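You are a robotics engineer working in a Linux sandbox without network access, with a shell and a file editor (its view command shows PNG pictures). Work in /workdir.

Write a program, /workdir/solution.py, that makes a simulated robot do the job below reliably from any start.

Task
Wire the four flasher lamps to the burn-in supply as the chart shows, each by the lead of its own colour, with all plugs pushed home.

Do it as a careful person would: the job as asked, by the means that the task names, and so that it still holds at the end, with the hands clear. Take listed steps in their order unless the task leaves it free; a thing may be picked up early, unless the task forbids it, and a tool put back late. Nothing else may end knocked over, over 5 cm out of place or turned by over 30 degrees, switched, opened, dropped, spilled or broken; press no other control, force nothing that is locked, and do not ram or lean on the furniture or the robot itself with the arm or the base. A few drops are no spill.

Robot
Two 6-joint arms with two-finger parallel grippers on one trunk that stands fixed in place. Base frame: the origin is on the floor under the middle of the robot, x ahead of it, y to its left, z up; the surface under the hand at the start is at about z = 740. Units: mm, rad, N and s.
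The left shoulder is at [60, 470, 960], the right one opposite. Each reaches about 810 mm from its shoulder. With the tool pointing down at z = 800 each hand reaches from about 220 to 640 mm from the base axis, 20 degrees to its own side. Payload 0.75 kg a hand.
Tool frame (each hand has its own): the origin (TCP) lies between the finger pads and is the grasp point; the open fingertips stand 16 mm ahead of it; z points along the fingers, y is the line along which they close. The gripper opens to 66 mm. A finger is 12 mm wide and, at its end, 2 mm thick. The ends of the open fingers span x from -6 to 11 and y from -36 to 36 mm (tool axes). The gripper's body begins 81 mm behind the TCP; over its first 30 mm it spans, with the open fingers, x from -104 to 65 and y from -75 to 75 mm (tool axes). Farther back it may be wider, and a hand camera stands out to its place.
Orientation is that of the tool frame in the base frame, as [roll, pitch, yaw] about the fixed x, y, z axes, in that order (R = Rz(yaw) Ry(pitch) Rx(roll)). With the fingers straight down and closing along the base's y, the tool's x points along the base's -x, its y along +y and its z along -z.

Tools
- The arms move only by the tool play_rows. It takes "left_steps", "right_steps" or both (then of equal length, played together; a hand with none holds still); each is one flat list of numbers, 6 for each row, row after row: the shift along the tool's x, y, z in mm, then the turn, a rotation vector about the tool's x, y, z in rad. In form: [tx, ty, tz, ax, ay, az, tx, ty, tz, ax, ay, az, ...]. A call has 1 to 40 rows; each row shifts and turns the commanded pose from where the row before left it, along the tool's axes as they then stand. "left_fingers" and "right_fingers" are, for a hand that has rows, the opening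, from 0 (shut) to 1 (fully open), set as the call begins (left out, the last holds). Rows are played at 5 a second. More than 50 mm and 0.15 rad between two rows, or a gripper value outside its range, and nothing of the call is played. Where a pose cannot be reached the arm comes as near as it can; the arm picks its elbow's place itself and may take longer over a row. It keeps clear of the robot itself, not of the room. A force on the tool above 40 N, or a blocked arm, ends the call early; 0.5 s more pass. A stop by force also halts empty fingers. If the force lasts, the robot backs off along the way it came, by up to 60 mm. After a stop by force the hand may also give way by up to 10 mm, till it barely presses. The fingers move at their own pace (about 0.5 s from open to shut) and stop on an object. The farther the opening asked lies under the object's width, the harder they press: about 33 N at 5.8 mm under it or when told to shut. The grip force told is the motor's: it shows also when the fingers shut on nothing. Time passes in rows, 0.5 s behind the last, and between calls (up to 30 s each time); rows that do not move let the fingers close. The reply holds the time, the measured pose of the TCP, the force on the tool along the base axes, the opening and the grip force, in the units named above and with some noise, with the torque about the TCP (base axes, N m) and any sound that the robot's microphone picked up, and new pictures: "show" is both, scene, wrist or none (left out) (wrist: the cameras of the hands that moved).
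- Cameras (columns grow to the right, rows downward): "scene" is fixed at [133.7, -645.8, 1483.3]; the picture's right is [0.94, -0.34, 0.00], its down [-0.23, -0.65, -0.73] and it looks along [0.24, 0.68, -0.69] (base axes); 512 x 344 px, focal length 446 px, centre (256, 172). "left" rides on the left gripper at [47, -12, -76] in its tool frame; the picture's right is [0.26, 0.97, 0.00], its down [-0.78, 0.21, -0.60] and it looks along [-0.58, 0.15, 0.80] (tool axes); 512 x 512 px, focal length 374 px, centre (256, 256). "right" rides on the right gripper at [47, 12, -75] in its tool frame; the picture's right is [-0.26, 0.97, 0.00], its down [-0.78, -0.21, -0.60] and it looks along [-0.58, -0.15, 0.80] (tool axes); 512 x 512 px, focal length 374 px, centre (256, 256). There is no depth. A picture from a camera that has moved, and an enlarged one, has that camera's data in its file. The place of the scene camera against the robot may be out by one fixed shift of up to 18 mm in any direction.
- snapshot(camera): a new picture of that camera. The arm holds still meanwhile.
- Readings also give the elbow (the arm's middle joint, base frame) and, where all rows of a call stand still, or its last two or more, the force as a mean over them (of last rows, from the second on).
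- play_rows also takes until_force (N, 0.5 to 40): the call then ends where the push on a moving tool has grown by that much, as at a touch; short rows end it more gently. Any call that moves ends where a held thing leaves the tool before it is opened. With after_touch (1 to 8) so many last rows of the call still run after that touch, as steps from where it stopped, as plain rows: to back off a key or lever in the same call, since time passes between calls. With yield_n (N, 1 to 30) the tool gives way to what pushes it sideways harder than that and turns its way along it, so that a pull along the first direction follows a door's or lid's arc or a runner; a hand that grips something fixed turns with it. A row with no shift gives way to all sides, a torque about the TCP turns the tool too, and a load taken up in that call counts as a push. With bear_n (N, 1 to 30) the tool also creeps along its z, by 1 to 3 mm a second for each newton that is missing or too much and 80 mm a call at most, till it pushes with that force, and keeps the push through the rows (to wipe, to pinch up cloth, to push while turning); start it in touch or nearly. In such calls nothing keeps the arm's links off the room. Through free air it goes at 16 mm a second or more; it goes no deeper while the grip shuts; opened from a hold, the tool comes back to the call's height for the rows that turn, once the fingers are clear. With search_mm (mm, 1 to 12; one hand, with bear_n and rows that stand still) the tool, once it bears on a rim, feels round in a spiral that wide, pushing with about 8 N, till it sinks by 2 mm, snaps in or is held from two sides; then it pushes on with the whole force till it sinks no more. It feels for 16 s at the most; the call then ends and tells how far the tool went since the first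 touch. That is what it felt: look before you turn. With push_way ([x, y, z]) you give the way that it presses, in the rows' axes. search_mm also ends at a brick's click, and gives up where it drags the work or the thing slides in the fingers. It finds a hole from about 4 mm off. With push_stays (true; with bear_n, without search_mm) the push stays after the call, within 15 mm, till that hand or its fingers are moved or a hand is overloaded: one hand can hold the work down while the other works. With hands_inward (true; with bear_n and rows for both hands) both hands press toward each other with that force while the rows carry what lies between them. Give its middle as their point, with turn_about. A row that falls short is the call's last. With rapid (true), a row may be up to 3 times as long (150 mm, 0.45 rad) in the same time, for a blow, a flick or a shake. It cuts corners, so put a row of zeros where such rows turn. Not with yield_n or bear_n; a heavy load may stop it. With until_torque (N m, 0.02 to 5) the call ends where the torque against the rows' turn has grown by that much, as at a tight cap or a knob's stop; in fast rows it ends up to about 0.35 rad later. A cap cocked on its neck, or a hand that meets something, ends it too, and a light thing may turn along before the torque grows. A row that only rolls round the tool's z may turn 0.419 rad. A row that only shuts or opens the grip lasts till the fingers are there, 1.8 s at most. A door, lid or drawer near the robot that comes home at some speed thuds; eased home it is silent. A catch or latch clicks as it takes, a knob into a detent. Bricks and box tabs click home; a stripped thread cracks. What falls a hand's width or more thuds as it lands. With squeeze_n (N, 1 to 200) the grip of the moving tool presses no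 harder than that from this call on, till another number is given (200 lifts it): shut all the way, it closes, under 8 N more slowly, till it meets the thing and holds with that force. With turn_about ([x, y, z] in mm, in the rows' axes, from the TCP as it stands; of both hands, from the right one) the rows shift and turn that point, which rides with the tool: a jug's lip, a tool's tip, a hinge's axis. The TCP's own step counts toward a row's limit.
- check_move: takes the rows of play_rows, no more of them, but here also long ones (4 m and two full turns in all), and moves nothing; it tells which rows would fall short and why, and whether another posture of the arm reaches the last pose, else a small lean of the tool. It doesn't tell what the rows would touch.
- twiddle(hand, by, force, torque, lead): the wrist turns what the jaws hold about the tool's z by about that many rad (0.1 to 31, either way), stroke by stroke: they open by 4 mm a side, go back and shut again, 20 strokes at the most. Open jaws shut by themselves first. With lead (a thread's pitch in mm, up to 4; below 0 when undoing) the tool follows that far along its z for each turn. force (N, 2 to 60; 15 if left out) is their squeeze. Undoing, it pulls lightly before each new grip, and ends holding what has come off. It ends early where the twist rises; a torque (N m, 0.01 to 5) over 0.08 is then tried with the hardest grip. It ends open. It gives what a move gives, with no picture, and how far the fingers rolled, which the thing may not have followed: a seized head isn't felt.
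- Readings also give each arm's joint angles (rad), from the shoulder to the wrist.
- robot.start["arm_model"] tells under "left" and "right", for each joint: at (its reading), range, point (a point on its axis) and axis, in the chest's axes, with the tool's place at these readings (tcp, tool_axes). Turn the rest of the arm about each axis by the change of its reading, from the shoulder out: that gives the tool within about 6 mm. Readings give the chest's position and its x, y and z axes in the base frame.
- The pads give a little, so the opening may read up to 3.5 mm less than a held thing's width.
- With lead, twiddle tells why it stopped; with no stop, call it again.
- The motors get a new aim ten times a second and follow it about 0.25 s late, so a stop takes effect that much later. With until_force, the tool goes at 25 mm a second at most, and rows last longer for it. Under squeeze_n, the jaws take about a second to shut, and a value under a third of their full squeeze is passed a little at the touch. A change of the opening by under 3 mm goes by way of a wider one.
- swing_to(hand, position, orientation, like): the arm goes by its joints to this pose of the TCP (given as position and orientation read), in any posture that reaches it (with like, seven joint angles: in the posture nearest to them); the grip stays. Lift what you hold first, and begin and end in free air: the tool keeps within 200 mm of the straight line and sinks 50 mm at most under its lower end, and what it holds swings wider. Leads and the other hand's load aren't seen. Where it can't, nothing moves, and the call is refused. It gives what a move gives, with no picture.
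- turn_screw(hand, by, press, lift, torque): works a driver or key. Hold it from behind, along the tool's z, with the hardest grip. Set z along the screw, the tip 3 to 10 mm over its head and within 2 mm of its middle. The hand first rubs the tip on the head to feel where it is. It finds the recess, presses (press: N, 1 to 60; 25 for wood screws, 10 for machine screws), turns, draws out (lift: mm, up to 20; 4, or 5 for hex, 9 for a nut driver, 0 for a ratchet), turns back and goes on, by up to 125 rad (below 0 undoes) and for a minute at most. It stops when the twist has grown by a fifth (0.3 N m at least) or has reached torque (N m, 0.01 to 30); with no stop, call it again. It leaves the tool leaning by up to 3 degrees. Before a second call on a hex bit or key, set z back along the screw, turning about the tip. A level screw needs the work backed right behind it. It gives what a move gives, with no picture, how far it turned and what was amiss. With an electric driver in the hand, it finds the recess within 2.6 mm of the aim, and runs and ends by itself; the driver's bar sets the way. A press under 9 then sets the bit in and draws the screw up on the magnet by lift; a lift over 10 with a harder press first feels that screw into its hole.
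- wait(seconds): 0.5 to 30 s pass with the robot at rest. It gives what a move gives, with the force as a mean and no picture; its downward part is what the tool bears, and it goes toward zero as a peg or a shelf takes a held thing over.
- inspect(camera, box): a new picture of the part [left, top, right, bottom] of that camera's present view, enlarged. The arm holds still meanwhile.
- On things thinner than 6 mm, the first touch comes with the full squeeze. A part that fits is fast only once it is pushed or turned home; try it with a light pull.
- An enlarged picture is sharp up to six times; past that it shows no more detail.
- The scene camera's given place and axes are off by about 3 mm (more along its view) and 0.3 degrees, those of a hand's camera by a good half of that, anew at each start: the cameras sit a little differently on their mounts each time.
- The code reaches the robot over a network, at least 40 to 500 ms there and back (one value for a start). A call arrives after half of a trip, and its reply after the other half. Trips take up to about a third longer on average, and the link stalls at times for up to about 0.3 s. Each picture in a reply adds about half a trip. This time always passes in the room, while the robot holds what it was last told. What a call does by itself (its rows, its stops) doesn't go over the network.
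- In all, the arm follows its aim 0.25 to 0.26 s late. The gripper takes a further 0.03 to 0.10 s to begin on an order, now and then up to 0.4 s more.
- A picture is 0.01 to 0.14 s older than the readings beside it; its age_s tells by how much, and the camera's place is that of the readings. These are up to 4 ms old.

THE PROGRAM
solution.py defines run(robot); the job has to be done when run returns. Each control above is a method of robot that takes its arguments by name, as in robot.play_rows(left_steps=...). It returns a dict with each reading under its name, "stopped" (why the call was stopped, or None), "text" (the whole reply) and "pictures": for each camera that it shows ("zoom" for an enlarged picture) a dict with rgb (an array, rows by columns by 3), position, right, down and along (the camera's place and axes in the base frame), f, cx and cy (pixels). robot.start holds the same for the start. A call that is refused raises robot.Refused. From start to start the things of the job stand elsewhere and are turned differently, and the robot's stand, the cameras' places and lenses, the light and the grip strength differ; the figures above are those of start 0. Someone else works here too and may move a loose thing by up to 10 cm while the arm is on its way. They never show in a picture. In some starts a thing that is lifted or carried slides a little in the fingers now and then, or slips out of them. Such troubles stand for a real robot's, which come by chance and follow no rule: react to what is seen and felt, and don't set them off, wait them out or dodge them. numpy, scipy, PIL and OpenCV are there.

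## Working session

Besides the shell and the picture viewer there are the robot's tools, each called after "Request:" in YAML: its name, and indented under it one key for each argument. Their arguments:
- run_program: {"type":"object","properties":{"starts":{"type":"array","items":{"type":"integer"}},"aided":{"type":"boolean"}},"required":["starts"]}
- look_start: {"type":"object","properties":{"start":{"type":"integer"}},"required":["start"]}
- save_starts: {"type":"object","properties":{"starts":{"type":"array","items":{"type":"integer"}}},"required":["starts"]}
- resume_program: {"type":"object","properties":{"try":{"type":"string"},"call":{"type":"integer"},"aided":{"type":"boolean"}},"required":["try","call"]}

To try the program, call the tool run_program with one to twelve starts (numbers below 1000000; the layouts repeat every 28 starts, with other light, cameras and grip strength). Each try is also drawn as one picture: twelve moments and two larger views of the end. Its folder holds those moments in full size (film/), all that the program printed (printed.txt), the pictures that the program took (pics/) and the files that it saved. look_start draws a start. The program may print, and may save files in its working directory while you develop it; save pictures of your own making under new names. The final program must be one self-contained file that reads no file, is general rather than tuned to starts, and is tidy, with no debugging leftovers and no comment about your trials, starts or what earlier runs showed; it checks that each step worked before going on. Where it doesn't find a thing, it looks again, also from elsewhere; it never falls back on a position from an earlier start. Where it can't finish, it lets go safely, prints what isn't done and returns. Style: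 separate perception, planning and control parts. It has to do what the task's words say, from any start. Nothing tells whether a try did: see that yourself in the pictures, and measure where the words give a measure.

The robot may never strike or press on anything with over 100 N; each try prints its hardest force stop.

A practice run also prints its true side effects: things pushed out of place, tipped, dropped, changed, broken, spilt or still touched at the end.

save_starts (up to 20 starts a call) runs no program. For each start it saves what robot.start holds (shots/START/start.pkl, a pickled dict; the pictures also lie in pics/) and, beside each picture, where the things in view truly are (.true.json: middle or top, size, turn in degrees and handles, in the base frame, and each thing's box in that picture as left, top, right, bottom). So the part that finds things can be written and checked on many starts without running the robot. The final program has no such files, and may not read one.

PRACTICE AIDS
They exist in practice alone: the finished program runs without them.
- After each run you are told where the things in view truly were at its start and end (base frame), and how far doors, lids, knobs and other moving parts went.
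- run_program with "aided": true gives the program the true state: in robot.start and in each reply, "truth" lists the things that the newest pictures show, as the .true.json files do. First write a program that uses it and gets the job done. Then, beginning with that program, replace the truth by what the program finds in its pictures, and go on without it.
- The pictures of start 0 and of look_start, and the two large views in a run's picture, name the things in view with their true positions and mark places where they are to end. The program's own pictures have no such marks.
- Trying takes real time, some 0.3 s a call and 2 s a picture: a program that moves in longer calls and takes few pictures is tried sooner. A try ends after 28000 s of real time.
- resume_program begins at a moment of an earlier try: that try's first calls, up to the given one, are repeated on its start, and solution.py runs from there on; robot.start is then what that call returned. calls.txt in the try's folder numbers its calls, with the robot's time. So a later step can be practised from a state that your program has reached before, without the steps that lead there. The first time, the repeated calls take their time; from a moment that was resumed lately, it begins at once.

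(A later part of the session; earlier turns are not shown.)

```bash
cd /workdir && cat src/c_colour.py src/d_plug.py src/f_table.py
```

```text
HUES = {"red": (0, 20), "yellow": (48, 20), "green": (135, 38), "blue": (222, 22)}    # middle and half-width, degrees


def white_gains(pictures):
    """Channel gains that make the brightest unclipped surface, the chart's paper, white."""
    pixels = np.concatenate([rgb[::4, ::4].reshape(-1, 3) for rgb in pictures]).astype(float)
    pixels = pixels[pixels.max(1) < 250]
    paper = np.median(pixels[pixels.min(1) >= np.percentile(pixels.min(1), 94)], 0)
    return (paper.mean() / paper).astype(np.float32)


def colour_share(hsv, colour):
    """From 0 to 1, how surely each pixel shows a lead's colour."""
    middle, half = HUES[colour]
    off = np.abs((hsv[..., 0] - middle + 180) % 360 - 180)
    strength = hsv[..., 1] * hsv[..., 2] / (hsv[..., 2] + 0.05)
    return np.clip((half + 6 - off) / 12, 0, 1) * np.clip((strength - 0.22) / 0.36, 0, 1)


# ======================================================================================
# Perception: plugs
# ======================================================================================
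# A plug's frame lies in the middle of the body's front face, with x along the pin and z through a flat side.

PLUG_HALF, PLUG_BODY, PLUG_TAPER, PLUG_BOOT, PIN = 6.0, 21.6, 25.8, 37.0, 9.4
PIN_TIP = np.array([PIN, 0.0, 0.0])
CABLE_RADIUS = 2.2
FRINGE = 0.3    # about how far a coloured area's edge shows inside or outside the true outline
GRIP_BACK = 16.0    # how far behind its front face the body is gripped


def section(x, half, radius):
    """Points round a square with rounded corners, across the plug's axis at x."""
    return [(x, a * (half - radius + radius * np.cos(t)), b * (half - radius + radius * np.sin(t)))
            for a in (-1, 1) for b in (-1, 1) for t in np.linspace(0, np.pi / 2, 5)]


BODY_POINTS = np.array(section(0, 5.4, 2.45) + section(-0.8, PLUG_HALF, 2.65) + section(-PLUG_BODY, PLUG_HALF, 2.65)
                       + section(-PLUG_TAPER, 4.8, 3.1))
BOOT_POINTS = np.array(section(-PLUG_TAPER, 3.75, 3.75) + section(-PLUG_BOOT, 2.5, 2.5))
PIN_POINTS = np.array(section(0, 2.75, 2.75) + section(PIN - 2.4, 2.75, 2.75) + section(PIN, 1.6, 1.6))


def hull_of(view, pose, points):
    """The corners of a convex part's outline: their indices and pixels."""
    pixels = view.project(pose.to_world(points))
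    order = cv2.convexHull(pixels.astype(np.float32), returnPoints=False).ravel()
    return order, pixels[order]


def outline_of(view, pose, points, spacing=0.7):
    """Samples along a convex part's outline: where they are on the part, and the outward normals in the picture."""
    order, corners = hull_of(view, pose, points)
    edges = np.roll(corners, -1, 0) - corners
    lengths = np.linalg.norm(edges, axis=1) + 1e-9
    ends = np.cumsum(lengths)
    places = np.arange(0, ends[-1], spacing * view.f / max(view.depth(pose.p), 20))
    edge = np.searchsorted(ends, places)
    share = (1 - (ends[edge] - places) / lengths[edge])[:, None]
    samples = points[order[edge]] * (1 - share) + points[np.roll(order, -1)[edge]] * share
    normals = edges[edge, ::-1] * [1, -1] / lengths[edge, None]
    inward = np.sum(normals * (corners[edge] - corners.mean(0)), 1) < 0
    return samples, np.where(inward[:, None], -normals, normals)


def plug_outline(view, pose):
    """Outline samples of the coloured body and boot, without those that lie on another part."""
    parts = (BODY_POINTS, BOOT_POINTS, PIN_POINTS)
    hulls = [hull_of(view, pose, part)[1].astype(np.float32) for part in parts]
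    per_mm = view.f / max(view.depth(pose.p), 20)
    from_front = pose.to_local(view.pose.p)[0] > 0
    found = []
    for k, covers in ((0, (1, 2) if from_front else (1,)), (1, (0,))):
        samples, normals = outline_of(view, pose, parts[k])
        pixels = view.project(pose.to_world(samples))
        keep = [all(cv2.pointPolygonTest(hulls[c], tuple(pixel), True) < -0.4 * per_mm for c in covers)
                for pixel in pixels.tolist()]
        keep = np.array(keep) & (samples[:, 0] > 1.5 - PLUG_BOOT) & view.frames(pose.to_world(samples))
        found.append(np.hstack([samples, normals])[keep])
    found = np.vstack(found)
    return found[:, :3], found[:, 3:]


def find_edges(image, pixels, normals, reach, width):
    """Along each normal, the offset and the height of the best step from high inside to low outside."""
    pitch = width / 3
    count = int(np.ceil(reach / pitch))
    offsets = np.arange(-count - 4, count + 5) * pitch
    profiles = sample(image, pixels[:, None] + normals[:, None] * offsets[:, None])
    steps = ndimage.correlate1d(profiles, np.array([1, 1, 1, 0, -1, -1, -1]) / 3, axis=1)[:, 3:-3]
    offsets = offsets[3:-3]
    best = np.argmax((steps * (1 - 0.4 * (offsets / offsets[-1]) ** 2))[:, 1:-1], 1) + 1
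    a, b, c = (steps[np.arange(len(best)), best + k] for k in (-1, 0, 1))
    shift = np.clip(0.5 * (c - a) / np.maximum(2 * b - a - c, 1e-6), -1, 1)
    return offsets[best] + shift * pitch, b


def fit_plug(views, colour, guess, spread, shown=None):
    """Fits a plug's outline in some pictures.

    It may lie about spread (mm and rad, along and about its own axes) from the guess. shown picks the outline's
    samples that count; without it, all do that are clear of the fingers.
    Returns the pose and the share of the outline that meets an edge.
    """
    x, spread, share = np.zeros(7), np.array([*spread, FRINGE]), 0.0
    for reach in (6, 4, 3, 2, 1.5, 1, 0.7):
        pose, edges = guess.nudged(x), []
        for view in views:
            if view.depth(pose.p) < 50:
                continue
            samples, normals = plug_outline(view, pose)
            keep = shown(samples) if shown else view.sees(pose.to_world(samples))
            samples, normals = samples[keep], normals[keep]
            if len(samples) < 30:
                continue
            per_mm = view.f / view.depth(pose.p)
            pixels = view.project(pose.to_world(samples))
            offset, height = find_edges(view.colour(colour), pixels, normals, reach * per_mm + 1,
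                                        max(1.5, 0.3 * reach * per_mm))
            edges.append((view, samples, normals, pixels + offset[:, None] * normals,
                          np.clip(height / 0.4 - 0.3, 0, 1), per_mm))
        if not edges:
            return guess, 0.0

        def misses(values):
            at = guess.nudged(values)
            return np.concatenate([np.sum((view.project(at.to_world(samples)) - targets) * normals, 1) / per_mm
                                   for view, samples, normals, targets, _, per_mm in edges]) + values[6]

        trust = np.concatenate([edge[4] for edge in edges])
        grain = np.concatenate([np.full(len(edge[4]), 0.1 + 0.35 / edge[5]) for edge in edges])
        for _ in range(3):
            miss = misses(x)
            jac = np.array([(misses(x + d) - miss) for d in np.diag(spread) * 0.01]).T / 0.01
            weight = trust / (grain ** 2 + (0.15 * reach) ** 2 + miss ** 2) / 8
            x += spread * np.linalg.solve(jac.T @ (jac * weight[:, None]) + np.eye(7),
                                          -jac.T @ (weight * miss) - x / spread)
        share = float(np.mean(trust * (np.abs(misses(x)) < 0.25 + 2 * grain)))
    return guess.nudged(x), share


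def fit_lying_plug(views, colour, guess):
    return fit_plug(views, colour, guess, (5, 5, 1.5, 0.25, 0.08, 0.2))


def fit_held_plug(view, colour, guess, askew):
    """The plug between the fingers, which may have slid or tipped, or be askew: held by two of its edges.

    The finger near the camera hides one side. The pose leaves out the turn about the pin.
    """
    far_side = 1 if view.side == "left" else -1
    best = (guess, 0.0)
    for slid, sunk, tipped in itertools.product((0, -7, 7), (0, -5, 5), (0, -0.3, 0.3)):
        for twist in (-0.6, 0.6) if askew else (0,):
            start = guess * Pose([slid - GRIP_BACK, 0, sunk], rot_y(tipped) @ rot_x(twist)) * Pose([GRIP_BACK, 0, 0])
            pose, share = fit_plug([view], colour, start, (4, 2, 4, 0.15 if askew else 0.02, 0.12, 0.025),
                                   lambda samples: (far_side * (samples @ rot_x(twist)[1]) > -3) | (samples[:, 0] < -23))
            if share > best[1]:
                best = (Pose(pose.p, aligned(guess.R, pose.R[:, 0])), share)
        if best[1] > 0.65:
            break
    return best


def aligned(axes, along):
    """These axes after the least turn that lays their x along a direction."""
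    across = unit(np.cross(axes[:, 2], along))
    return np.array([along, across, np.cross(along, across)]).T


# ======================================================================================
# Perception: the leads on the table
# ======================================================================================

CABLE_LENGTH = 400.0    # from boot to boot
CABLE_STEP = 8.0


@dataclass(eq=False)
class Plug:
    """A loose plug. With no share of its outline seen, it only stands for one, at the end of its cable."""
    colour: str
    pose: Pose
    share: float = 0.0
    cable: np.ndarray = None    # points along its cable from the boot on, a step apart


def patch(xs, ys):
    """Points that fill a level rectangle."""
    return box_points(xs, ys, (0, 0), 2.5)[::2]


def both_sides(xs, ys):
    return np.vstack([patch(xs, ys), patch(xs, ys) * [1, -1, 1]])


def carve(views, grid, slack):
    """For each colour, from 0 to 1, how surely a grid's points lie in that lead; and how many views show them.

    A view that sees a point through another lead counts for a half-hearted yes. The leads are widened by slack pixels.
    """
    logs, weights, count = 0.0, 1e-6, 0
    for view in views:
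        shares = np.array([cv2.dilate(view.colour(c), np.ones((slack + 1, slack + 1))) / 0.5 for c in COLOURS]).clip(0, 1)
        covered = 0.42 * cv2.dilate(shares.max(0), np.ones((2, 2)))
        shown, *shares = view.drape(grid, *np.maximum(shares, covered))
        weight = shown * np.float32(np.minimum(view.f / np.maximum(view.depth(grid), 20), 1))
        logs, weights, count = logs + weight * np.log(np.array(shares) + 0.04), weights + weight, count + shown
    return np.clip(2 * np.exp(logs / weights) - 0.65, 0, 1) * (count > 0), count


def shows_plug(views, socket):
    """From 0 to 1, how surely a plug of its colour stands in a socket; 0.5 where the views don't tell."""
    shares, count = carve(views, (socket.point + patch((-20, -8), (-2, 2)))[None], 0)
    return float(np.where(count >= 2, shares[COLOURS.index(socket.colour)], 0.5).mean())


def hangs_on_hand(views, sockets):
    """Whether a lead's colour keeps its place by the fingers in all these views of one open hand."""
    kept = np.ones((len(COLOURS), 1, 1)) * cv2.dilate(1 - views[0].clear, np.ones((61, 61)))
    for view, socket in itertools.product(views, sockets):
        if socket.kind == "lamp":
            lamp = silhouette(view, socket.point + box_points((0, 60), (-32, 32), (-SOCKET_HEIGHT, 75), 200))
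            kept[COLOURS.index(socket.colour)] *= view.colour(socket.colour) * (1 - lamp) > 0.5
    return kept.sum((1, 2)).max() > 250


def seated_plug(views, socket):
    """The plug in a socket as these views show it: its pose, and the share of its outline that fits."""
    return fit_plug(views, socket.colour, Pose(socket.point, rot_x(socket.roll)), (4, 1.5, 1.5, 0.3, 0.05, 0.05))


def find_cable(view, colour, place):
    """A place on a cable, shifted across it to where a close view shows it; None if that shows no cable there."""
    x, y = np.meshgrid(np.arange(-5, 6.0), np.arange(-7, 7.1, 0.5))
    shares = sample(view.colour(colour), view.project(place.to_world(np.stack([x, y, 0 * x], -1)))).mean(1)
    shares = ndimage.gaussian_filter1d(shares, 3, mode="constant") - 0.02 * np.abs(y[:, 0])
    return place * Pose([0, y[shares.argmax(), 0], 0]) if shares.max() > 0.35 else None


def elbow_room(view, colour, place, plug):
    """In a close view, how far other leads stay from a place on this one, to its right and to its left.

    With the pose of its plug, that plug's outline counts as its own; else a strip as wide as a cable may bend.
    """
    x, y = np.meshgrid(np.arange(-10, 8.1, 0.5), np.arange(-24, 24.1, 0.5))
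    grid = place.to_world(np.stack([x, y, 0 * x], -1))
    own = np.zeros_like(view.clear)
    for part in (BODY_POINTS, BOOT_POINTS) if plug else ():
        own |= silhouette(view, plug.to_world(part))
    own = cv2.dilate(own, np.ones((int(2.2 * view.f / view.depth(place.p)),) * 2))
    shown, own, *layers = view.drape(grid, own, *[view.colour(c) for c in COLOURS])
    layers[COLOURS.index(colour)] *= (1 - own) * (np.abs(y) > 5.5)
    taken = y[ndimage.uniform_filter(np.max(layers, 0) * shown, (3, 5)) > 0.55]
    return np.min(-taken[taken <= 0], initial=24), np.min(taken[taken >= 0], initial=24)


def tape_marks(layer):
    """Where a colour forms a band across the table that is wider than a cable, as the tape round the bay does."""
    wide = ndimage.grey_opening(layer, 4)
    return ndimage.maximum_filter(ndimage.uniform_filter(wide, (81, 1)) > 0.5, (89, 7))


class Table:
    """The room over the table in the bench frame, carved into the cells that each lead fills."""

    CORNER, CELL, SIZE = np.array([-350, -420, 2]), np.array([2, 2, 4]), (174, 420, 15)

    def __init__(self, views, sockets):
        self.views = views
        for view, socket in itertools.product(views, sockets):
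            if socket.filled:
                view.hide(socket.point + box_points((-PLUG_BOOT, 0), (-7.5, 7.5), (-7.5, 7.5)))
            if socket.kind == "lamp":
                view.hide(socket.point + box_points((0, 0), (-30, 30), (-STRIPE_DROP - 8, -STRIPE_DROP + 8)))
        cells = np.moveaxis(np.indices(self.SIZE), 0, -1) * self.CELL + self.CORNER
        self.grid = cells[:, :, 0] + (PLUG_HALF - self.CORNER[2]) * UP
        self.bay = (self.grid[..., 0] < -12) & (np.abs(self.grid[..., 1]) < 360)
        self.unmarked = np.array([~tape_marks(layer) for layer in carve(views, self.grid * [1, 1, 0], 0)[0]])
        self.layers = dict(zip(COLOURS, carve(views, self.grid, 0)[0] * self.unmarked))
        shares, count = carve(views, cells.reshape(self.SIZE[0], -1, 3), 1)
        shares, count = shares.reshape(-1, *self.SIZE), count.reshape(self.SIZE)
        shares *= count >= np.where(cells[..., 2] < 8, 1, 2)
        shares[..., :4] = np.minimum(shares[..., :4], np.where(self.unmarked, 1, 0.3)[..., None])
        self.support = dict(zip(COLOURS, shares))
        self.low, self.high = shares[..., :4].max(-1) > 0.65, shares[..., 4:].max(-1) > 0.65
        self.seen = count[..., 0] >= 2
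        free = self.seen & (self.unmarked & ~self.low & ~self.high).all(0)
        self.room = ndimage.distance_transform_edt(free) * self.CELL[0]

    def at(self, image, points):
        """What a plan or a volume holds at these points."""
        cells = np.clip(np.rint((points - self.CORNER) / self.CELL).astype(int), 0, np.array(self.SIZE) - 1)
        return image[tuple(np.moveaxis(cells, -1, 0)[:image.ndim])]

    def plug_guesses(self, colour):
        """Poses where a block of this colour has a thin tail, and bare table ahead and at a side or both."""
        layer = self.layers[colour]
        middles = self.grid[(ndimage.uniform_filter(layer, 4) > 0.55) & (np.abs(self.grid[..., 1]) < 380)]
        body, tail, ahead = patch((-10, 10), (-4, 4)), patch((-32, -14), (-1, 1)), patch((17, 22), (-4, 4))
        flank = np.vstack([patch((-10, 10), (10, 13)), patch((-30, -22), (6, 9))])
        yaws, scores = np.linspace(-np.pi, np.pi, 36, endpoint=False), []
        for yaw in yaws:
            in_body, in_tail, *spilt = (self.at(layer, middles[:, None] + part @ rot_z(yaw).T).mean(1)
                                        for part in (body, tail, ahead, flank, flank * [1, -1, 1]))
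            scores.append(0.7 * in_body + 0.3 * in_tail - np.array([0.1, 0.7, 0.3]) @ np.sort(spilt, 0))
        scores = np.array(scores)
        for _ in range(8):
            if scores.size == 0 or scores.max() < 0.45:
                return
            turn, place = np.unravel_index(scores.argmax(), scores.shape)
            yield Pose(middles[place] + 12 * heading(yaws[turn]), rot_z(yaws[turn]))
            alike = np.cos(yaws - yaws[turn]) > -0.5
            offsets = (middles - middles[place]) @ rot_z(yaws[turn])
            scores[np.ix_(alike, (np.abs(offsets[:, 0]) < 20) & (np.abs(offsets[:, 1]) < 5))] = 0

    def surest(self, colour, guesses, others):
        """The plugs that fit at these guesses, the surest first, but for those that lie where the others do."""
        fits = [Plug(colour, *fit_lying_plug(self.views, colour, guess)) for guess in guesses]
        found, spine = [], patch((-PLUG_TAPER, 0), (0, 0))
        for plug in sorted(fits, key=lambda fit: -fit.share):
            apart = [np.linalg.norm(other.pose.to_world(spine)[:, None] - plug.pose.to_world(spine), axis=2).min()
                     for other in found + others if other.colour == colour]
            if plug.share > 0.45 and min(apart, default=np.inf) > 8:
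                found.append(plug)
        return found

    def follow(self, colour, start, yaws, length):
        """The likeliest way of a lead from a point, setting out in one of these headings: a beam search.

        The way gains by running through that lead's cells, once, and loses by bending.
        """
        turns, rises = (axis.ravel() for axis in np.meshgrid(np.linspace(-0.8, 0.8, 9), (-4.0, -2.0, 0.0, 2.0, 4.0)))
        runs, bends = np.sqrt(CABLE_STEP ** 2 - rises ** 2), 0.7 * turns ** 2 + 0.005 * rises ** 2
        yaws = np.array(yaws, float)
        ways, scores = np.tile(start, (len(yaws), 1, 1)), np.zeros(len(yaws))
        for _ in range(int(length / CABLE_STEP)):
            onward = yaws[:, None] + turns
            steps = np.stack([runs * np.cos(onward), runs * np.sin(onward), rises + 0 * onward], -1)
            ends = ways[:, -1:] + steps
            gain = sum(self.at(self.support[colour], ends - k * steps / 3) for k in range(3)) / 3
            again = (np.linalg.norm(ends[:, :, None, :2] - ways[:, None, :-2, :2], axis=-1) < 5).any(-1)
            total = (scores[:, None] + gain * (1 - 0.7 * again) - bends - 0.002 * ends[..., 2]
                     - 9 * ((ends[..., 2] < 0) | (ends[..., 0] > 0))).ravel()
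            order = np.argsort(-total)[:3000]
            states = np.c_[ends.reshape(-1, 3) / [3, 3, 5], wrap(onward.ravel()) / 0.35][order]
            best = order[np.sort(np.unique(np.rint(states), axis=0, return_index=True)[1])[:250]]
            ways = np.concatenate([ways[best // len(turns)], ends.reshape(-1, 1, 3)[best]], 1)
            yaws, scores = onward.ravel()[best], total[best]
        return ways[0]

    def far_end(self, colour, start, yaws):
        """A lead's way from a point as far as it shows, and the pose of a plug that would end there."""
        way = self.follow(colour, start, yaws, CABLE_LENGTH + PLUG_BOOT + CABLE_STEP)
        way = way[:np.argmax(np.cumsum(self.at(self.support[colour], way) - 0.35)) + 1]
        x, y, _ = way[-1] - way[max(-4, -len(way))]
        return way, Pose([*way[-1, :2], PLUG_HALF], rot_z(np.arctan2(y, x)))

    def hidden_plug(self, colour, other_end, others):
        """The plug at the end of the cable that comes from the pose other_end, or a stand-in for it; or None."""
        if other_end is None:
            start, yaws = peak(ndimage.uniform_filter(self.layers[colour], 3), self.grid, self.bay)[0], np.arange(12) / 2
        else:
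            start, yaws = other_end.to_world([-PLUG_BOOT, 0, 0]), [other_end.yaw + np.pi]
        way, end = self.far_end(colour, start, yaws)
        if np.sum(self.at(self.support[colour], way) > 0.65) < 12:
            return None
        plug, *_ = self.surest(colour, [end * Pose([x, 0, 0]) for x in (-12, -4, 4)], others) + [Plug(colour, end)]
        plug.cable = way[::-1][round(PLUG_BOOT / CABLE_STEP):]
        return plug

    def plugs(self, colour, seated, phantoms):
        """The loose plugs of the lead that is in these sockets, leaving out those known as phantoms."""
        found = self.surest(colour, self.plug_guesses(colour), phantoms)[:2 - len(seated)]
        for plug in found:
            boot = plug.pose.to_world([-PLUG_BOOT, 0, 0])
            plug.cable = self.follow(colour, boot, [plug.pose.yaw + np.pi], CABLE_LENGTH - 2 * CABLE_STEP)
        for _ in range(2 - len(seated) - len(found)):
            ends = [Pose(socket.point) for socket in seated] + [plug.pose for plug in found]
            found += filter(None, [self.hidden_plug(colour, ends[0] if ends else None, found + phantoms)])
        return found

    def overlaps(self):
        """The pairs (lower, upper) of leads where the upper one's colour shows in a gap of the lower one's."""
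        ways = np.array([heading(yaw) for yaw in np.linspace(0, np.pi, 12, endpoint=False)])
        counts = Counter()
        for view in self.views:
            shown, *layers = view.drape(self.grid, *[view.colour(c) for c in COLOURS])
            masks = shown & self.bay & self.unmarked & (layers >= np.maximum(np.max(layers, 0), 0.2))
            for lower, upper in itertools.permutations(range(len(COLOURS)), 2):
                apart = masks[lower] & ~ndimage.maximum_filter(masks[upper], 3)
                meet = ndimage.maximum_filter(self.low[upper] | self.high[upper], 3) & ndimage.maximum_filter(apart, 13)
                points = self.grid[masks[upper] & meet][:, None]
                spanned = [np.all([self.at(apart, points + way * ways) for way in (-gap - 6, -gap, gap, gap + 6)], 0)
                           for gap in (7, 11, 16)]
                counts[COLOURS[lower], COLOURS[upper]] += int(np.any(spanned, (0, 2)).sum())
        log('overlaps', {a[0] + '<' + b[0]: n for (a, b), n in counts.items() if n})
        return {pair for pair, count in counts.items() if count >= max(len(self.views), counts[pair[::-1]] / 3)}

    def hindrance(self, colour, place, half):
        """From 0 to 1, how much other cable lies across a place on a lead, beside it, and in the air above it.

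        half is half the lead's width there.
        """
        others = [c != colour for c in COLOURS]
        zones = ((self.low[others], patch((-9, 9), (-half, half)), 3),
                 (self.low, both_sides((-9, 9), (half + 5, half + 9)), 4),
                 (self.high[others], patch((-14, 14), (-18, 18)), 6))
        return np.array([min(1.0, gain * self.at(plans.any(0), place.to_world(zone)).mean())
                         for plans, zone, gain in zones])
```

```bash
cd /workdir && cat src/k_plan.py
```

```text
# ======================================================================================
# Planning
# ======================================================================================

GRIP_DEPTH = 11.5    # how far ahead of the TCP a plug's axis lies between the fingers
CABLE_DEPTH = 10.3    # the same for a cable, at which the fingertips just meet the table
CARRY_HEIGHT = 62.0
HAND_LIFT = 115.0    # raised by this, an empty hand passes over supply and lamps
LEAD_SPAN = 290.0    # how far a plug may be taken from its lead's other plug
AIRBORNE = 105.0    # so far from the fronts, the cable of a plug that is in hangs above the table
ARC = np.array([[0, 1], [-37, 1], [-100, 0.72], [-160, 0.4], [-195, 0]])    # a wired lead: x, and its share of the span
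DRAW_BACK = 20.0    # how far a plug that hangs by its cable is drawn backward as it is laid down
HAIRPIN, BAY_DEPTH = 230.0, 270.0    # the length of a lead that lies doubled, and of the table before the fronts
REGRIP_COST = 1.6
BAY_POINTS = box_points((-250, -10), (-300, 300), (4, 30), 30.0)


def mirrored(side, x, y, z, yaw, tilt, roll=0.0):
    """A pose of the left hand, or its mirror image for the right one."""
    sign = 1 if side == "left" else -1
    return Pose([x, sign * y, z], tool_axes(sign * yaw, tilt, sign * roll))


def insight(view, pose):
    """How well a camera at this pose fixes each point of the bay, along each direction."""
    view = copy.copy(view)
    view.pose, rays = pose, unit(BAY_POINTS - pose.p)
    weight = view.sees(BAY_POINTS) * np.minimum(view.f / np.linalg.norm(BAY_POINTS - pose.p, axis=1), 1.2) ** 2
    return (np.eye(3) - rays[:, :, None] * rays[:, None, :]) * weight[:, None, None]


def overviews(models, views):
    """For each hand, the two poses whose pictures add most to its view from the lookout."""
    known, options, chosen = 0.03 * np.eye(3), {}, {side: [] for side in SIDES}
    for view in views:
        model, known = models[view.side], known + insight(view, view.pose)
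        tools = [model.base * mirrored(view.side, x, y, TABLE_GUESS + 250, *angles) for x, y, *angles in itertools.product(
            (240, 300, 360), (70, 150, 230, 310), (-1.9, -1.6, -1.3), np.linspace(-0.6, 0.2, 5), np.linspace(-0.4, 0.4, 5))]
        options[view.side] = [(tool, insight(view, tool * model.mount)) for tool in tools if model.margin(tool) > 0.12]
    for side in SIDES * 2:
        tool, gain = max(options[side], key=lambda option: np.linalg.slogdet(known + option[1])[1].sum())
        known = known + gain
        chosen[side].append(tool)
    return chosen


def viewpoints(model, side, target, distances, count, taken):
    """Tool poses that look at a target, from postures unlike each other and those taken."""
    sign, options, taken = (1 if side == "left" else -1), [], list(taken)
    for yaw, tilt, roll, distance in itertools.product(np.linspace(-1.1, 1.1, 9), (-0.1, 0.15, 0.4, 0.65),
                                                       np.linspace(-0.5, 0.5, 5), distances):
        axes = tool_axes(yaw, tilt, roll)
        pose = Pose(target - axes @ model.mount.to_world([0, 0, distance]), axes)
        in_base = model.base.inv() * pose
        x, y, z = in_base.to_world(hand_points(66)).T
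        if (np.all(z > TABLE_GUESS + np.where(x > 420, 150, 90)) and in_base.p[0] > 220 and sign * in_base.p[1] > -30
                and model.margin(pose) > 0.12):
            options.append((model.joints_for(pose), pose))
    for _ in range(min(count, len(options))):
        q, pose = max(options, key=lambda option: min(
            np.linalg.norm((option[0] - other) * [2, 1.5, 1.5, 1, 1.5, 0.6]) for other in taken))
        taken.append(q)
        yield pose


@dataclass
class Hold:
    """A way to take a lead: at a place that lies so far back from the front of its plug."""
    side: str
    place: Pose
    back: float
    tool: Pose
    name: tuple
    cost: float
    covered: bool = False    # whether the plug has to be drawn from under another lead

    @property
    def on_body(self):
        return self.back < PLUG_BODY

    @property
    def held(self):
        """The plug's pose in the tool frame, with the cable drawn straight."""
        return self.tool.inv() * self.place * Pose([self.back, 0, PLUG_HALF - self.place.p[2]])


@dataclass
class Move:
    """Take a plug by this hold and bring it to this pose: into a socket, or onto the table."""
    plug: Plug
    hold: Hold
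    goal: Pose
    socket: Socket
    cost: float


def tool_on(place, tilt, lean, depth):
    """The tool pose with the fingers on both sides of a place's x axis."""
    axes = tool_axes(place.yaw, tilt, lean)
    return Pose(place.p - depth * axes[:, 2], axes)


USUAL_HOLD = tool_on(Pose([-GRIP_BACK, 0, 0]), 0.35, 0, GRIP_DEPTH).inv()    # a plug's pose in the tool frame


class Planner:
    """Chooses the next move in the bench frame, from what the arms can reach and what lies in the way."""

    def __init__(self, models, sockets):
        self.models, self.sockets = models, sockets
        self.failures, self.cleared = Counter(), Counter()
        self.errand, self.laid = None, []    # the socket being worked toward, and where its plug has been laid

    def forget_failures(self, colour):
        """Holds that failed are worth a new try once their lead lies differently."""
        self.failures = Counter({name: count for name, count in self.failures.items() if name[0] != colour})

    def obstacles(self, but=None):
        """Boxes, as their low and high corners, round the supply, the lamps and the plugs that are in."""
        boxes = [((0, -96, 0), (160, 96, 85))]
        for socket in self.sockets:
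            x, y, z = socket.point
            if socket.kind == "lamp":
                boxes += [((x, y - 30, 0), (x + 60, y + 30, 59)), ((x + 6, y - 24, 59), (x + 54, y + 24, 108))]
            if socket.filled and socket is not but:
                boxes.append(((x - PLUG_BOOT, y - 7, z - 7), (x, y + 7, z + 7)))
        return np.array(boxes, float)

    def clearance(self, tool, opening, but=None):
        points, boxes = tool.to_world(hand_points(opening))[:, None], self.obstacles(but)
        return np.linalg.norm(np.maximum(np.maximum(boxes[:, 0] - points, points - boxes[:, 1]), 0), axis=2).min()

    def strain(self, side, tools):
        """The cost of these poses for an arm: small well within its reach, endless beyond it."""
        margin = min(self.models[side].margin(tool) for tool in tools)
        return np.inf if margin < 0.01 else max(0.0, 0.2 - margin) * 4

    def table_cost(self, side, tool, opening):
        """The cost of coming down to the table in this pose."""
        cost = self.strain(side, [tool, tool.shifted(HAND_LIFT * UP)])
        if cost < np.inf:
            clearance = min(self.clearance(tool.shifted(height * UP), opening) for height in (0, 15, 30, 50, 75))
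            cost += np.inf if clearance < 2 else max(0.0, 8 - clearance) * 0.2
        return cost

    def body_holds(self, plug, table, tilts):
        place = place_on(plug.pose, GRIP_BACK)
        hindrance = table.hindrance(plug.colour, place, PLUG_HALF) @ [11, 2.5, 1.5]
        for side, tilt, lean in itertools.product(SIDES if plug.share else (), tilts, (0, -0.22, 0.22)):
            tool, name = tool_on(place, tilt, lean, GRIP_DEPTH), (plug.colour, "body", side)
            cost = self.table_cost(side, tool, 24) + abs(tilt - 0.35) + 4 * abs(lean) + hindrance + 2 * self.failures[name]
            if cost < np.inf:
                yield Hold(side, place, GRIP_BACK, tool, name, cost)

    def cable_holds(self, plug, table):
        covered = not plug.share or table.hindrance(plug.colour, place_on(plug.pose, GRIP_BACK), PLUG_HALF)[::2].max() > 0.2
        for back, place in cable_places(plug):
            hindrance = table.hindrance(plug.colour, place, CABLE_RADIUS + 1.5 * (back < PLUG_BOOT)) @ [8, 8, 2]
            for side, tilt, lean in itertools.product(SIDES, (0, 0.3, -0.3), (0, -0.25, 0.25, -0.5, 0.5)):
                tool, name = tool_on(place, tilt, lean, CABLE_DEPTH + 8 * abs(tilt)), (plug.colour, back // 30, side)
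                cost = (self.table_cost(side, tool, 16) + 1.4 + 0.02 * back + 3 * abs(tilt) + 3.5 * abs(lean)
                        + hindrance + 2 * self.failures[name])
                if cost < np.inf:
                    yield Hold(side, place, back, tool, name, cost, covered)

    def way_up(self, hold, tool):
        """The shift that lifts a lead: away from the fronts, and by its cable, back from under what covers the plug."""
        for retreat in (45, 20, 0) if hold.covered else (0,):
            shift = (CARRY_HEIGHT - PLUG_HALF) * UP - retreat * hold.place.R[:, 0]
            shift[0] = min(shift[0], -70 - tool.p[0])
            if self.strain(hold.side, [tool.shifted(shift), tool.shifted(shift * [0.5, 0.5, 0.4])]) < np.inf:
                break
        return shift

    def way_in(self, side, held, socket):
        """The best roll for a plug held like this to go into a socket, with its cost."""
        best = (0.0, np.inf)
        for roll in np.linspace(-0.6, 0.6, 13):
            tools = [Pose(socket.point + offset, rot_x(roll)) * held.inv()
                     for offset in ((3, 0, 0), (-25, 0, 0), (-80, 0, CARRY_HEIGHT - SOCKET_HEIGHT))]
            cost = self.strain(side, tools) + 3 * roll ** 2
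            if cost < best[1]:
                clearance = self.clearance(tools[0].shifted([-3, 0, 0]), 18, socket)
                cost += np.inf if clearance < 2 else max(0.0, 5 - clearance) * 0.2
                best = min(best, (roll, cost), key=lambda option: option[1])
        return best

    def turn_cost(self, side, first, second):
        """Grows with the hand's turn between two poses, which would curl the lead if it went the long way round."""
        start, end = (self.models[side].joints_for(tool) for tool in (first, second))
        yaws = np.unwrap([self.models[side].tool(start + (end - start) * k / 4).yaw for k in range(5)])
        return 0.2 * abs(yaws[-1] - yaws[0]) + 4 * (abs(yaws[-1] - yaws[0]) > np.pi)

    def direct(self, plug, socket, table):
        """The best move that puts a plug into a socket with one hand; None if there is none."""
        best = None
        for hold in sorted(self.body_holds(plug, table, (0.35, 0.5, 0.65)), key=lambda hold: hold.cost):
            if best and best.cost < hold.cost:
                break
            held = held_by(hold.tool, plug.pose)
            roll, cost = self.way_in(hold.side, held, socket)
            if cost < np.inf:
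                goal = Pose(socket.point, rot_x(roll))
                cost += hold.cost + self.turn_cost(hold.side, hold.tool, goal * held.inv())
                if not best or cost < best.cost:
                    best = Move(plug, hold, goal, socket, cost)
        return best

    def partner(self, socket):
        return next(other for other in self.sockets if other.colour == socket.colour and other is not socket)

    def room_left(self, socket, points):
        """How far these points of the table stay clear of the cable that will come with a plug in this socket."""
        other = self.partner(socket)
        x = np.arange(0, ARC[-1, 0], -3.0)
        if socket.kind == "lamp" or other.filled:
            middle, half = (socket.point[1] + other.point[1]) / 2, (socket.point[1] - other.point[1]) / 2
            y = half * np.interp(-x, -ARC[:, 0], ARC[:, 1])
            x, y = np.tile(x, 2), middle + np.r_[y, -y]
        else:
            x = x[x > 25 - AIRBORNE]
            y = socket.point[1]
        needed = np.interp(-x, (AIRBORNE - 40, AIRBORNE + 20), (42, 20))
        return np.min(np.hypot(points[..., :1] - x, points[..., 1:2] - y) - needed, -1)

    def anchor(self, plug, plugs):
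        """Where the other end of a plug's lead is."""
        ends = [socket.point - [PLUG_BOOT, 0, 0] for socket in self.sockets
                if socket.colour == plug.colour and socket.filled]
        return ends[0] if ends else (mate_of(plug, plugs) or plug).pose.p

    def spots(self, plug, socket, table, anchor, onward):
        """Free places on the table for a plug, with their costs, the cheapest first.

        Onward, they lie on the plug's way to the socket; else they are clear of the cable that will come there.
        """
        x, y, yaw = (axis.ravel() for axis in np.meshgrid(np.arange(-235, -60, 13.0), np.arange(-285, 286, 15.0),
                                                          np.linspace(-1.75, 1.75, 11)))
        points, along = np.stack([x, y, np.full_like(x, PLUG_HALF)], 1), np.stack([np.cos(yaw), np.sin(yaw), 0 * x], 1)
        grips, way = points - GRIP_BACK * along, np.linalg.norm(points - plug.pose.p, axis=1)
        room = np.min([table.at(table.room, points + s * along) for s in (6, -8, -22, -36)], 0)
        turn = np.abs(wrap(yaw - plug.pose.yaw))
        cost = (0.1 * np.maximum(0, 28 - room) + 0.02 * np.maximum(0, -200 - grips[:, 0])
                + 1.5 * (crossings(plug.pose.p, points, plug.cable[4:]) % 2))
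        fit = (room > 14) & (grips[:, 0] > -240) & (np.linalg.norm(points - 40 * along - anchor, axis=1) < LEAD_SPAN)
        if not any(other.filled for other in self.sockets if other.colour == plug.colour):
            cost += 0.01 * np.maximum(0, HAIRPIN * np.cos(yaw) - x - BAY_DEPTH)
        if onward:
            detour = way + np.linalg.norm(points - socket.point, axis=1) - np.linalg.norm(plug.pose.p - socket.point)
            cost += (0.5 * (turn - abs(plug.pose.yaw)) + 0.7 * np.abs(yaw) + 0.002 * detour
                     + 0.01 * np.maximum(0, x + AIRBORNE))
        else:
            cost += 0.6 * turn + 0.1 * np.abs(yaw) + 0.008 * way + 0.03 * np.maximum(0, x + AIRBORNE)
            fit &= (self.room_left(socket, grips) > 12) & (way > (25 if plug.share else 70))
        for before in self.laid:
            cost += 0.6 * (np.linalg.norm(points - before, axis=1) < 45)
        return [(Pose(points[k], rot_z(yaw[k])), cost[k]) for k in np.flatnonzero(fit)[np.argsort(cost[fit])]]

    def to_table(self, plug, socket, table, anchor, onward, bound=np.inf):
        """The best move, if cheaper than bound, that lays a plug down: where a hand can take it onward, or aside."""
        holds = sorted([*self.body_holds(plug, table, (0.35, 0.6, 0.1, -0.2)), *self.cable_holds(plug, table)],
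                       key=lambda hold: hold.cost)
        holds = list({hold.name: hold for hold in reversed(holds)}.values())[::-1][:6]
        last_leg = {side: self.way_in(side, USUAL_HOLD, socket)[1] if onward else 0.0 for side in SIDES}
        best = None
        for spot, spot_cost in self.spots(plug, socket, table, anchor, onward)[:1500] if holds else []:
            if REGRIP_COST + spot_cost + holds[0].cost + min(last_leg.values()) >= bound:
                break
            regrip = spot * USUAL_HOLD.inv()
            next_cost = min(last_leg[side] + self.strain(side, [regrip, regrip.shifted(HAND_LIFT * UP)]) for side in SIDES)
            if REGRIP_COST + spot_cost + next_cost + holds[0].cost >= bound or self.clearance(regrip, 24) < 8:
                continue
            for hold in holds:
                cost = REGRIP_COST + spot_cost + next_cost + hold.cost
                if cost < bound:
                    tool = spot * hold.held.inv()
                    taut = np.linalg.norm(tool.p - anchor) + hold.back > LEAD_SPAN + PLUG_BOOT + 10
                    above = tool.shifted((CARRY_HEIGHT - PLUG_HALF) * UP + DRAW_BACK * spot.R[:, 0])
                    cost += np.inf if taut else self.table_cost(hold.side, tool, 24) + self.strain(hold.side, [above])
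                    if cost < bound and (cost := cost + self.turn_cost(hold.side, hold.tool, tool)) < bound:
                        best, bound = Move(plug, hold, spot, None, cost), cost
        return best

    def best_move(self, plug, socket, table, anchor):
        """Straight into the socket, or by way of the table where that is much easier."""
        direct = self.direct(plug, socket, table)
        bound = direct.cost - len(self.laid) * (socket is self.errand) if direct else np.inf
        if bound < REGRIP_COST:
            return direct
        return self.to_table(plug, socket, table, anchor, plug.share > 0, bound) or direct

    def in_the_way(self, plug, socket, plugs):
        """The other plugs on which the cable would come to lie, those nearest to the fronts first."""
        dragged = mate_of(plug, plugs) if socket.kind == "lamp" else None
        others = [other for other in plugs if other not in (plug, dragged) and self.cleared[other.colour] < 4
                  and self.room_left(socket, other.pose.to_world([-GRIP_BACK, 0, 0])) < 0]
        return sorted(others, key=lambda other: -other.pose.p[0])

    def delay(self, plug, socket, plugs, buried):
        """A cost that sets the order: top leads before those under them, and those near the fronts before others."""
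        other, mate = self.partner(socket), mate_of(plug, plugs)
        cost = 4 * (plug.colour in buried) + sum(0.7 + 3 * (p.colour in buried) for p in self.in_the_way(plug, socket, plugs))
        if socket is self.errand and (not self.laid or np.linalg.norm(plug.pose.p - self.laid[-1]) < 80):
            cost -= 4
        if other.filled:
            return cost + 2.5
        begun = sum(s.filled and not self.partner(s).filled for s in self.sockets)
        cost += 1 + begun + 1.5 * (socket.kind == "lamp") - max(plug.pose.p[0], (mate or plug).pose.p[0]) / 40
        if mate:
            springs_to_edge = mate.pose.p[0] < min(-165, plug.pose.p[0] - 10)
            cost += 6 * crosses_itself(plug, mate, socket, other) + 4 * springs_to_edge
        return cost

    def next_move(self, plugs, table):
        """The cheapest move that brings the job on, or one that first clears a plug out of that move's way."""
        waiting = {socket.colour for socket in self.sockets if not socket.filled}
        buried = {lower for lower, upper in table.overlaps() if upper in waiting}
        tasks = sorted([(self.delay(plug, socket, plugs, buried), plug, socket) for plug in plugs
                        for socket in self.sockets if socket.colour == plug.colour and not socket.filled],
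                       key=lambda task: task[0])
        log('tasks', [(round(float(d), 1), p.colour[0], int(p.pose.p[0]), s.kind[0]) for d, p, s in tasks[:5]])
        best, least = None, np.inf
        for delay, plug, socket in tasks:
            move = self.best_move(plug, socket, table, self.anchor(plug, plugs)) if delay < least else None
            if move and delay + move.cost / 2 < least:
                best, least = (move, socket), delay + move.cost / 2
        if best is None:
            return None
        move, socket = best
        if socket is not self.errand:
            self.errand, self.laid = socket, []
        for other in self.in_the_way(move.plug, socket, plugs):
            aside = self.to_table(other, socket, table, self.anchor(other, plugs), False, 9.0)
            if aside:
                self.cleared[other.colour] += 1
                return aside
        if move.socket is None:
            self.laid.append(move.goal.p)
        return move


def mate_of(plug, plugs):
    return next((other for other in plugs if other.colour == plug.colour and other is not plug), None)


def place_on(plug, back):
    """The level frame on the axis of a lying plug, so far behind its front face."""
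    x, y, z = plug.to_world([-back, 0, 0])
    return Pose([x, y, max(z, PLUG_HALF - 1)], rot_z(plug.yaw))


def cable_places(plug):
    """Where a lead can be taken behind its plug's body: how far back, and the level frame there that faces the plug."""
    if plug.share:
        yield 32, place_on(plug.pose, 32)
    for k in range(2, min(len(plug.cable) - 1, 22), 2):
        (x, y, z), along = plug.cable[k], plug.cable[k - 1] - plug.cable[k + 1]
        if z < 16 and abs(along[2]) < 7:
            yield PLUG_BOOT + k * CABLE_STEP, Pose([x, y, max(CABLE_RADIUS, z - 4)], rot_z(np.arctan2(along[1], along[0])))


def crossings(start, ends, line):
    """How often the straight way from a start to each of these ends crosses a line of points, seen from above."""
    def left_of(a, b, point):
        return np.cross(b - a, point - a)[..., 2] > 0

    ends, a, b = ends[:, None], line[:-1], line[1:]
    return ((left_of(start, ends, a) != left_of(start, ends, b)) & (left_of(a, b, start) != left_of(a, b, ends))).sum(1)


def held_by(tool, plug):
    """A plug's pose in the frame of the tool that shuts on it: the fingers centre it and turn its sides to theirs."""
    seen = tool.inv() * plug
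    along = unit(seen.R[:, 0] * [1, 0, 1])
    return Pose(seen.p * [1, 0, 1], np.array([along, [0, 1, 0], np.cross(along, [0, 1, 0])]).T)


def crosses_itself(plug, mate, socket, other):
    """Whether a lead would end in a curl with this plug in this socket and its mate in the other."""
    on_left = np.cross(plug.pose.R[:, 0] + mate.pose.R[:, 0], plug.pose.p - mate.pose.p)[2] > 0
    return on_left != (socket.point[1] > other.point[1])
```

```bash
cd /workdir && cat hooks.py t_seat.py t_dbg.py ed.py && ls runs | tail -20 && ls runs/026_start19 | head -30
```

```text
"""dev-only hooks, injected into core"""
import sys,pickle,time; sys.path.insert(0,'/workdir')
import core,dev
from dev import *
np.set_printoptions(precision=1)
TIMES=open('times.txt','a'); LOG=open('log.txt','a'); N=[0]; CALLS=[0]; T0=time.time()
def log(*a): print(*[round(x,2) if isinstance(x,float) else x for x in a],file=LOG,flush=True)
def keep(name,view,pose=None,hole=None):
    N[0]+=1; im=view.rgb.copy()
    if pose is not None: im=draw_plug(view,pose,im)
    if hole is not None:
        t=np.linspace(0,6.3,30); cv2.polylines(im,[np.int32(view.project(hole+np.stack([0*t,4.6*np.cos(t),4.6*np.sin(t)],1)))],True,(255,128,0))
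    Image.fromarray(im[::-1,::-1]).save(f'k{N[0]:03d}_{name}.jpg',quality=88)
    view.layers.clear(); pickle.dump((view,pose,hole),open(f'k{N[0]:03d}_{name}.pkl','wb'))
def checkpoint(job):
    st={s:{k:v for k,v in a.__dict__.items() if k not in('robot','reply')} for s,a in job.arms.items()}
    rest={k:v for k,v in job.__dict__.items() if k!='arms'}
    rest['insertions']={s:dict(i.__dict__,arm=i.arm.side) for s,i in job.insertions.items()}
    pickle.dump((st,rest,job.arms['left'].robot.start),open(f'ck_{CALLS[0]}.pkl','wb'))
def note_table(job,table,plugs,move):
    N[0]+=1; im=draw_table(table,plugs,[move.goal] if move else [])
    Image.fromarray(im).save(f'k{N[0]:03d}_table.jpg',quality=85)
    for v in table.views: v.layers.clear()
    pickle.dump((table.views,job.sockets,job.planner),open(f'k{N[0]:03d}_table.pkl','wb')); checkpoint(job)
    log(f'== k{N[0]} call {CALLS[0]} t {time.time()-T0:.0f}',' '.join(f'{p.colour[0]}({p.pose.p[0]:.0f},{p.pose.p[1]:.0f},{p.pose.yaw*57.3:.0f}|{p.share:.2f})' for p in plugs))
    if move: log('MOVE',move.plug.colour,move.plug.pose.p,move.hold.name,round(move.hold.cost,1),'->',move.socket.kind if move.socket else (move.goal.p,round(move.goal.yaw*57.3)),'cost',round(move.cost,1))
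def hprint(*a): log('PRINT',*a); print(*a)
for f in (log,keep,checkpoint,note_table): setattr(core,f.__name__,f)
core.print=hprint
class Counting:
    def __init__(s,r,start=None): s._r=r; s.start=start or r.start; s.Refused=r.Refused
    def __getattr__(s,k):
        f=getattr(s._r,k)
        def g(**kw):
            t=time.time(); r=f(**kw); CALLS[0]+=1; print(CALLS[0],k,round(time.time()-t,1),round(t-T0),r.get('time_s'),kw.get('show'),file=TIMES,flush=True)
            e={k:v for k,v in extra(r).items() if k not in('stops so far','taken') and 'times;' not in k and v!='snap'}
            if e: log('   !!',CALLS[0],e)
            return r
        return g
def resume(robot,path):
    st,rest,start=pickle.load(open(path,'rb')); CALLS[0]=int(path.split('_')[-1][:-4])
    job=core.Job(Counting(robot,start))
    for s in st: job.arms[s].__dict__.update(st[s])
    for s,d in list(rest['insertions'].items()):
        i=core.Insertion.__new__(core.Insertion); i.__dict__.update(d,arm=job.arms[d['arm']]); rest['insertions'][s]=i
    job.__dict__.update(rest); job.planner.models={s:a.model for s,a in job.arms.items()}
    return job
import dev,core,glob; from dev import *
for run in sys.argv[1:]:
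    print(run)
    for f in sorted(glob.glob(f'runs/{run}/k*_table.pkl')):
        views,sockets,pl=pickle.load(open(f,'rb')); views=views[:6]
        for v in views:
            v.clear[:]=1
            for sign in (1,-1): v.hide(pl.models[v.side].tool(v.q).to_world(finger_points(66,sign)))
        row=''
        for s in sockets:
            if s.filled:
                p,sh=seated_plug(views,s); row+=f' {s.colour[0]}{s.kind[0]} {p.p[0]-s.point[0]:5.1f}|{sh:.1f}'
            else: row+=' '*13
        if row.strip(): print(f[-14:-10],row,flush=True)
import dev,core; from dev import *
core.log=lambda *a:None
dev.FULL=True
def load(a):
    run,k=a.split(':'); views,sockets,pl=pickle.load(open(f'runs/{run}/k{int(k):03d}_table.pkl','rb'))
    tb=Table(views,sockets); P=[p for c in COLOURS for p in tb.plugs(c,[s for s in sockets if s.colour==c and s.filled],[])]
    return views,sockets,pl,tb,P
if __name__=='__main__':
    for a in ('024_start4:19','024_start8:22'):
        views,sockets,pl,tb,P=load(a)
        for g in tb.plug_guesses('blue'):
            p,s=fit_lying_plug(views,'blue',g); print(a,g.p,round(g.yaw*57.3),'->',p.p,round(p.yaw*57.3),round(s,2))
    views,sockets,pl,tb,P=load('024_start4:26')
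    p=[p for p in P if p.colour=='blue'][0]
    print(p.cable[:24].round().tolist())
    for back,place in cable_places(p): print(back,place.p,round(place.yaw*57.3),tb.hindrance('blue',place,2.2))
    H=sorted(pl.cable_holds(p,tb),key=lambda h:h.cost); print([(h.name,h.back,round(h.cost,1)) for h in H[:8]])
    s=[s for s in sockets if s.colour=='blue' and not s.filled][0]
    m=pl.to_table(p,s,tb,pl.anchor(p,P),True); print(m and (m.cost,m.hold.name,m.goal.p,m.goal.yaw))
    print([(q.p,round(q.yaw,1),round(c,1)) for q,c in pl.spots(p,s,tb,pl.anchor(p,P),True)[:5]])
    save([views[i].rgb for i in (0,1,2,3,4,5)],3)
def sub(path,*pairs):
    s=open(path).read()
    for a,b in zip(pairs[::2],pairs[1::2]):
        assert s.count(a)==1,(path,a,s.count(a))
        s=s.replace(a,b)
    open(path,'w').write(s)
def cut(path,start,end,new):
    s=open(path).read(); i=s.index(start); j=s.index(end,i) if end else len(s)
    open(path,'w').write(s[:i]+new+s[j:])
024_start13
024_start15
024_start17
024_start18
024_start4
024_start6
024_start8
025_start8
026_start19
026_start20
026_start24
026_start25
026_start27
026_start29
026_start30
026_start31
026_start35
026_start50
026_start51
026_start54
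calls.txt
ck_102.pkl
ck_135.pkl
ck_156.pkl
ck_177.pkl
ck_210.pkl
ck_242.pkl
ck_265.pkl
ck_28.pkl
ck_297.pkl
ck_318.pkl
ck_352.pkl
ck_36.pkl
ck_373.pkl
ck_394.pkl
ck_427.pkl
ck_446.pkl
ck_467.pkl
ck_549.pkl
ck_70.pkl
film
film.png
k001_table.jpg
k001_table.pkl
k002_hover.jpg
k002_hover.pkl
k003_sight.jpg
k003_sight.pkl
k004_table.jpg
k004_table.pkl
```

```bash
cd /workdir && python t_seat.py 026_start19 026_start31 2>&1 | cut -c1-200 | head -80
```

```text
026_start19
k004                            rs  -0.7|0.8                                                                 
k007  ys  -0.8|0.8              rs  -1.1|0.8                                                                 
k010  ys  -0.7|0.9 yl  -0.0|0.8 rs  -0.9|0.9                                                                 
k012  ys  -0.5|0.8 yl  -0.1|0.7 rs  -0.9|0.8                                                                 
k014  ys  -0.7|0.9 yl  -0.0|0.8 rs  -1.0|0.9                                                                 
k017  ys  -0.4|0.8 yl  -0.2|0.7 rs  -0.7|0.8 rl   1.9|0.7                                                    
k020  ys  -0.4|0.9 yl   0.1|0.8 rs  -0.8|0.9 rl   1.9|0.9                                        gl   1.3|0.8
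k022  ys  -0.3|0.8 yl   0.1|0.9 rs  -0.5|0.9 rl   2.2|0.7                                        gl   1.6|0.8
k025  ys  -0.8|0.9 yl  -0.3|0.9 rs  -1.0|0.9 rl   1.8|0.8                           gs  -1.4|0.9 gl   1.4|0.7
k027  ys  -0.7|0.9 yl  -0.0|0.9 rs  -0.8|0.8 rl   1.8|0.7                           gs  -1.0|0.9 gl   1.4|0.7
k030  ys  -0.4|1.0 yl  -0.0|0.9 rs  -0.8|1.0 rl   2.0|0.8              bl  -0.3|0.8 gs  -1.1|1.0 gl   1.7|0.8
k032  ys  -0.7|1.0 yl   0.0|0.9 rs  -1.1|1.0 rl   1.7|0.8              bl  -0.3|0.7 gs  -1.0|1.0 gl   1.6|0.8
k034  ys  -1.4|0.9 yl  -0.0|0.8 rs  -1.1|0.9 rl   1.9|0.8              bl  -0.4|0.8              gl  -2.3|0.8
k037  ys  -1.3|0.9 yl  -0.1|0.8 rs  -0.8|1.0 rl   2.0|0.8              bl  -0.3|0.7 gs  -1.0|1.0 gl  -2.2|0.8
k039  ys  -1.2|0.9 yl  -0.1|0.9 rs  -1.1|0.9 rl   1.8|0.8              bl  -0.3|0.8 gs  -1.0|0.9 gl  -2.3|0.7
k041  ys  -1.5|0.9 yl  -0.2|0.9 rs  -1.0|0.9 rl   1.5|0.7              bl  -0.6|0.8 gs  -0.9|1.0 gl  -2.4|0.7
k049  ys  -1.3|0.9 yl  -0.1|0.8 rs  -0.9|0.9 rl   2.0|0.7 bs  -1.3|0.9 bl  -0.3|0.8 gs  -0.9|1.0 gl  -2.2|0.8
026_start31
k004                            rs  -0.9|0.8                                                                 
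k006                            rs  -0.7|0.8                                                                 
k009                            rs  -0.8|0.9 rl   0.9|0.8                                                    
k011                            rs  -0.9|1.0 rl   0.7|0.8                                                    
k014               yl  -0.0|0.8 rs  -0.8|0.8 rl   0.9|0.8                                                    
k017  ys  -0.8|0.8 yl   0.3|0.8 rs  -0.7|0.9 rl   0.9|0.8                                                    
k019  ys  -0.9|1.0 yl   0.2|0.8 rs  -0.9|1.0 rl   0.9|0.8                                                    
k022  ys  -1.2|0.7 yl  -0.0|0.8 rs  -1.1|0.7 rl   0.7|0.8              bl   1.1|0.7                          
k024  ys  -0.6|0.8 yl   0.3|0.8 rs  -1.0|0.8 rl   0.7|0.8              bl   1.6|0.7                          
k026  ys  -1.0|0.9 yl   0.1|0.8 rs  -1.0|0.9 rl   0.7|0.8              bl   1.2|0.7                          
k028  ys  -0.2|0.8 yl   0.1|0.8 rs  -0.8|0.8 rl   0.9|0.8              bl   1.5|0.7                          
k030  ys  -1.1|1.0 yl   0.2|0.7 rs  -1.0|1.0 rl   0.7|0.8              bl   1.4|0.7                          
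k032  ys  -1.1|0.8 yl  -0.1|0.7 rs  -1.1|0.8 rl   0.9|0.8              bl   0.9|0.7                          
k035  ys  -0.9|0.8 yl   0.0|0.8 rs  -1.0|0.8 rl   1.0|0.8 bs  -0.9|0.8 bl   1.3|0.7                          
k037  ys  -0.8|1.0 yl  -0.2|0.7 rs  -0.8|1.0 rl   0.7|0.8 bs  -1.0|1.0 bl   1.0|0.7                          
k040  ys  -0.8|1.0 yl  -0.0|0.8 rs  -1.0|1.0 rl   0.9|0.8 bs  -1.2|1.0 bl   1.0|0.7 gs  -1.3|0.9             
k042  ys  -1.0|1.0 yl  -0.2|0.8 rs  -1.1|1.0 rl   0.9|0.8 bs  -1.3|1.0 bl   0.9|0.7 gs  -1.4|0.9             
k044               yl  -0.0|0.7 rs  -0.8|0.8 rl   1.1|0.8 bs  -1.0|0.8 bl   1.3|0.7 gs  -1.0|0.7             
k047  ys  -1.4|1.0 yl  -0.3|0.7 rs  -1.0|1.0 rl   1.1|0.8 bs  -2.2|0.9 bl  -0.6|0.6 gs  -1.5|0.9             
k049  ys  -1.6|0.9 yl   0.1|0.7 rs  -1.0|0.9 rl   1.0|0.8 bs  -2.3|0.9 bl  -0.1|0.7 gs  -1.2|0.8             
k051  ys  -1.6|1.0 yl  -0.1|0.8 rs  -1.2|0.9 rl   0.9|0.8 bs  -2.3|0.9 bl  -0.3|0.7 gs  -1.2|0.8             
k053  ys  -0.2|0.8 yl  -0.1|0.8 rs  -1.0|0.8 rl   0.7|0.8 bs  -2.0|0.8 bl  -0.3|0.7 gs  -1.2|0.7             
k056  ys  -1.4|1.0 yl   0.1|0.7 rs  -1.2|1.0 rl   1.0|0.8 bs  -2.1|1.0 bl  -0.2|0.7 gs  -1.5|0.9 gl   0.6|0.8
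```

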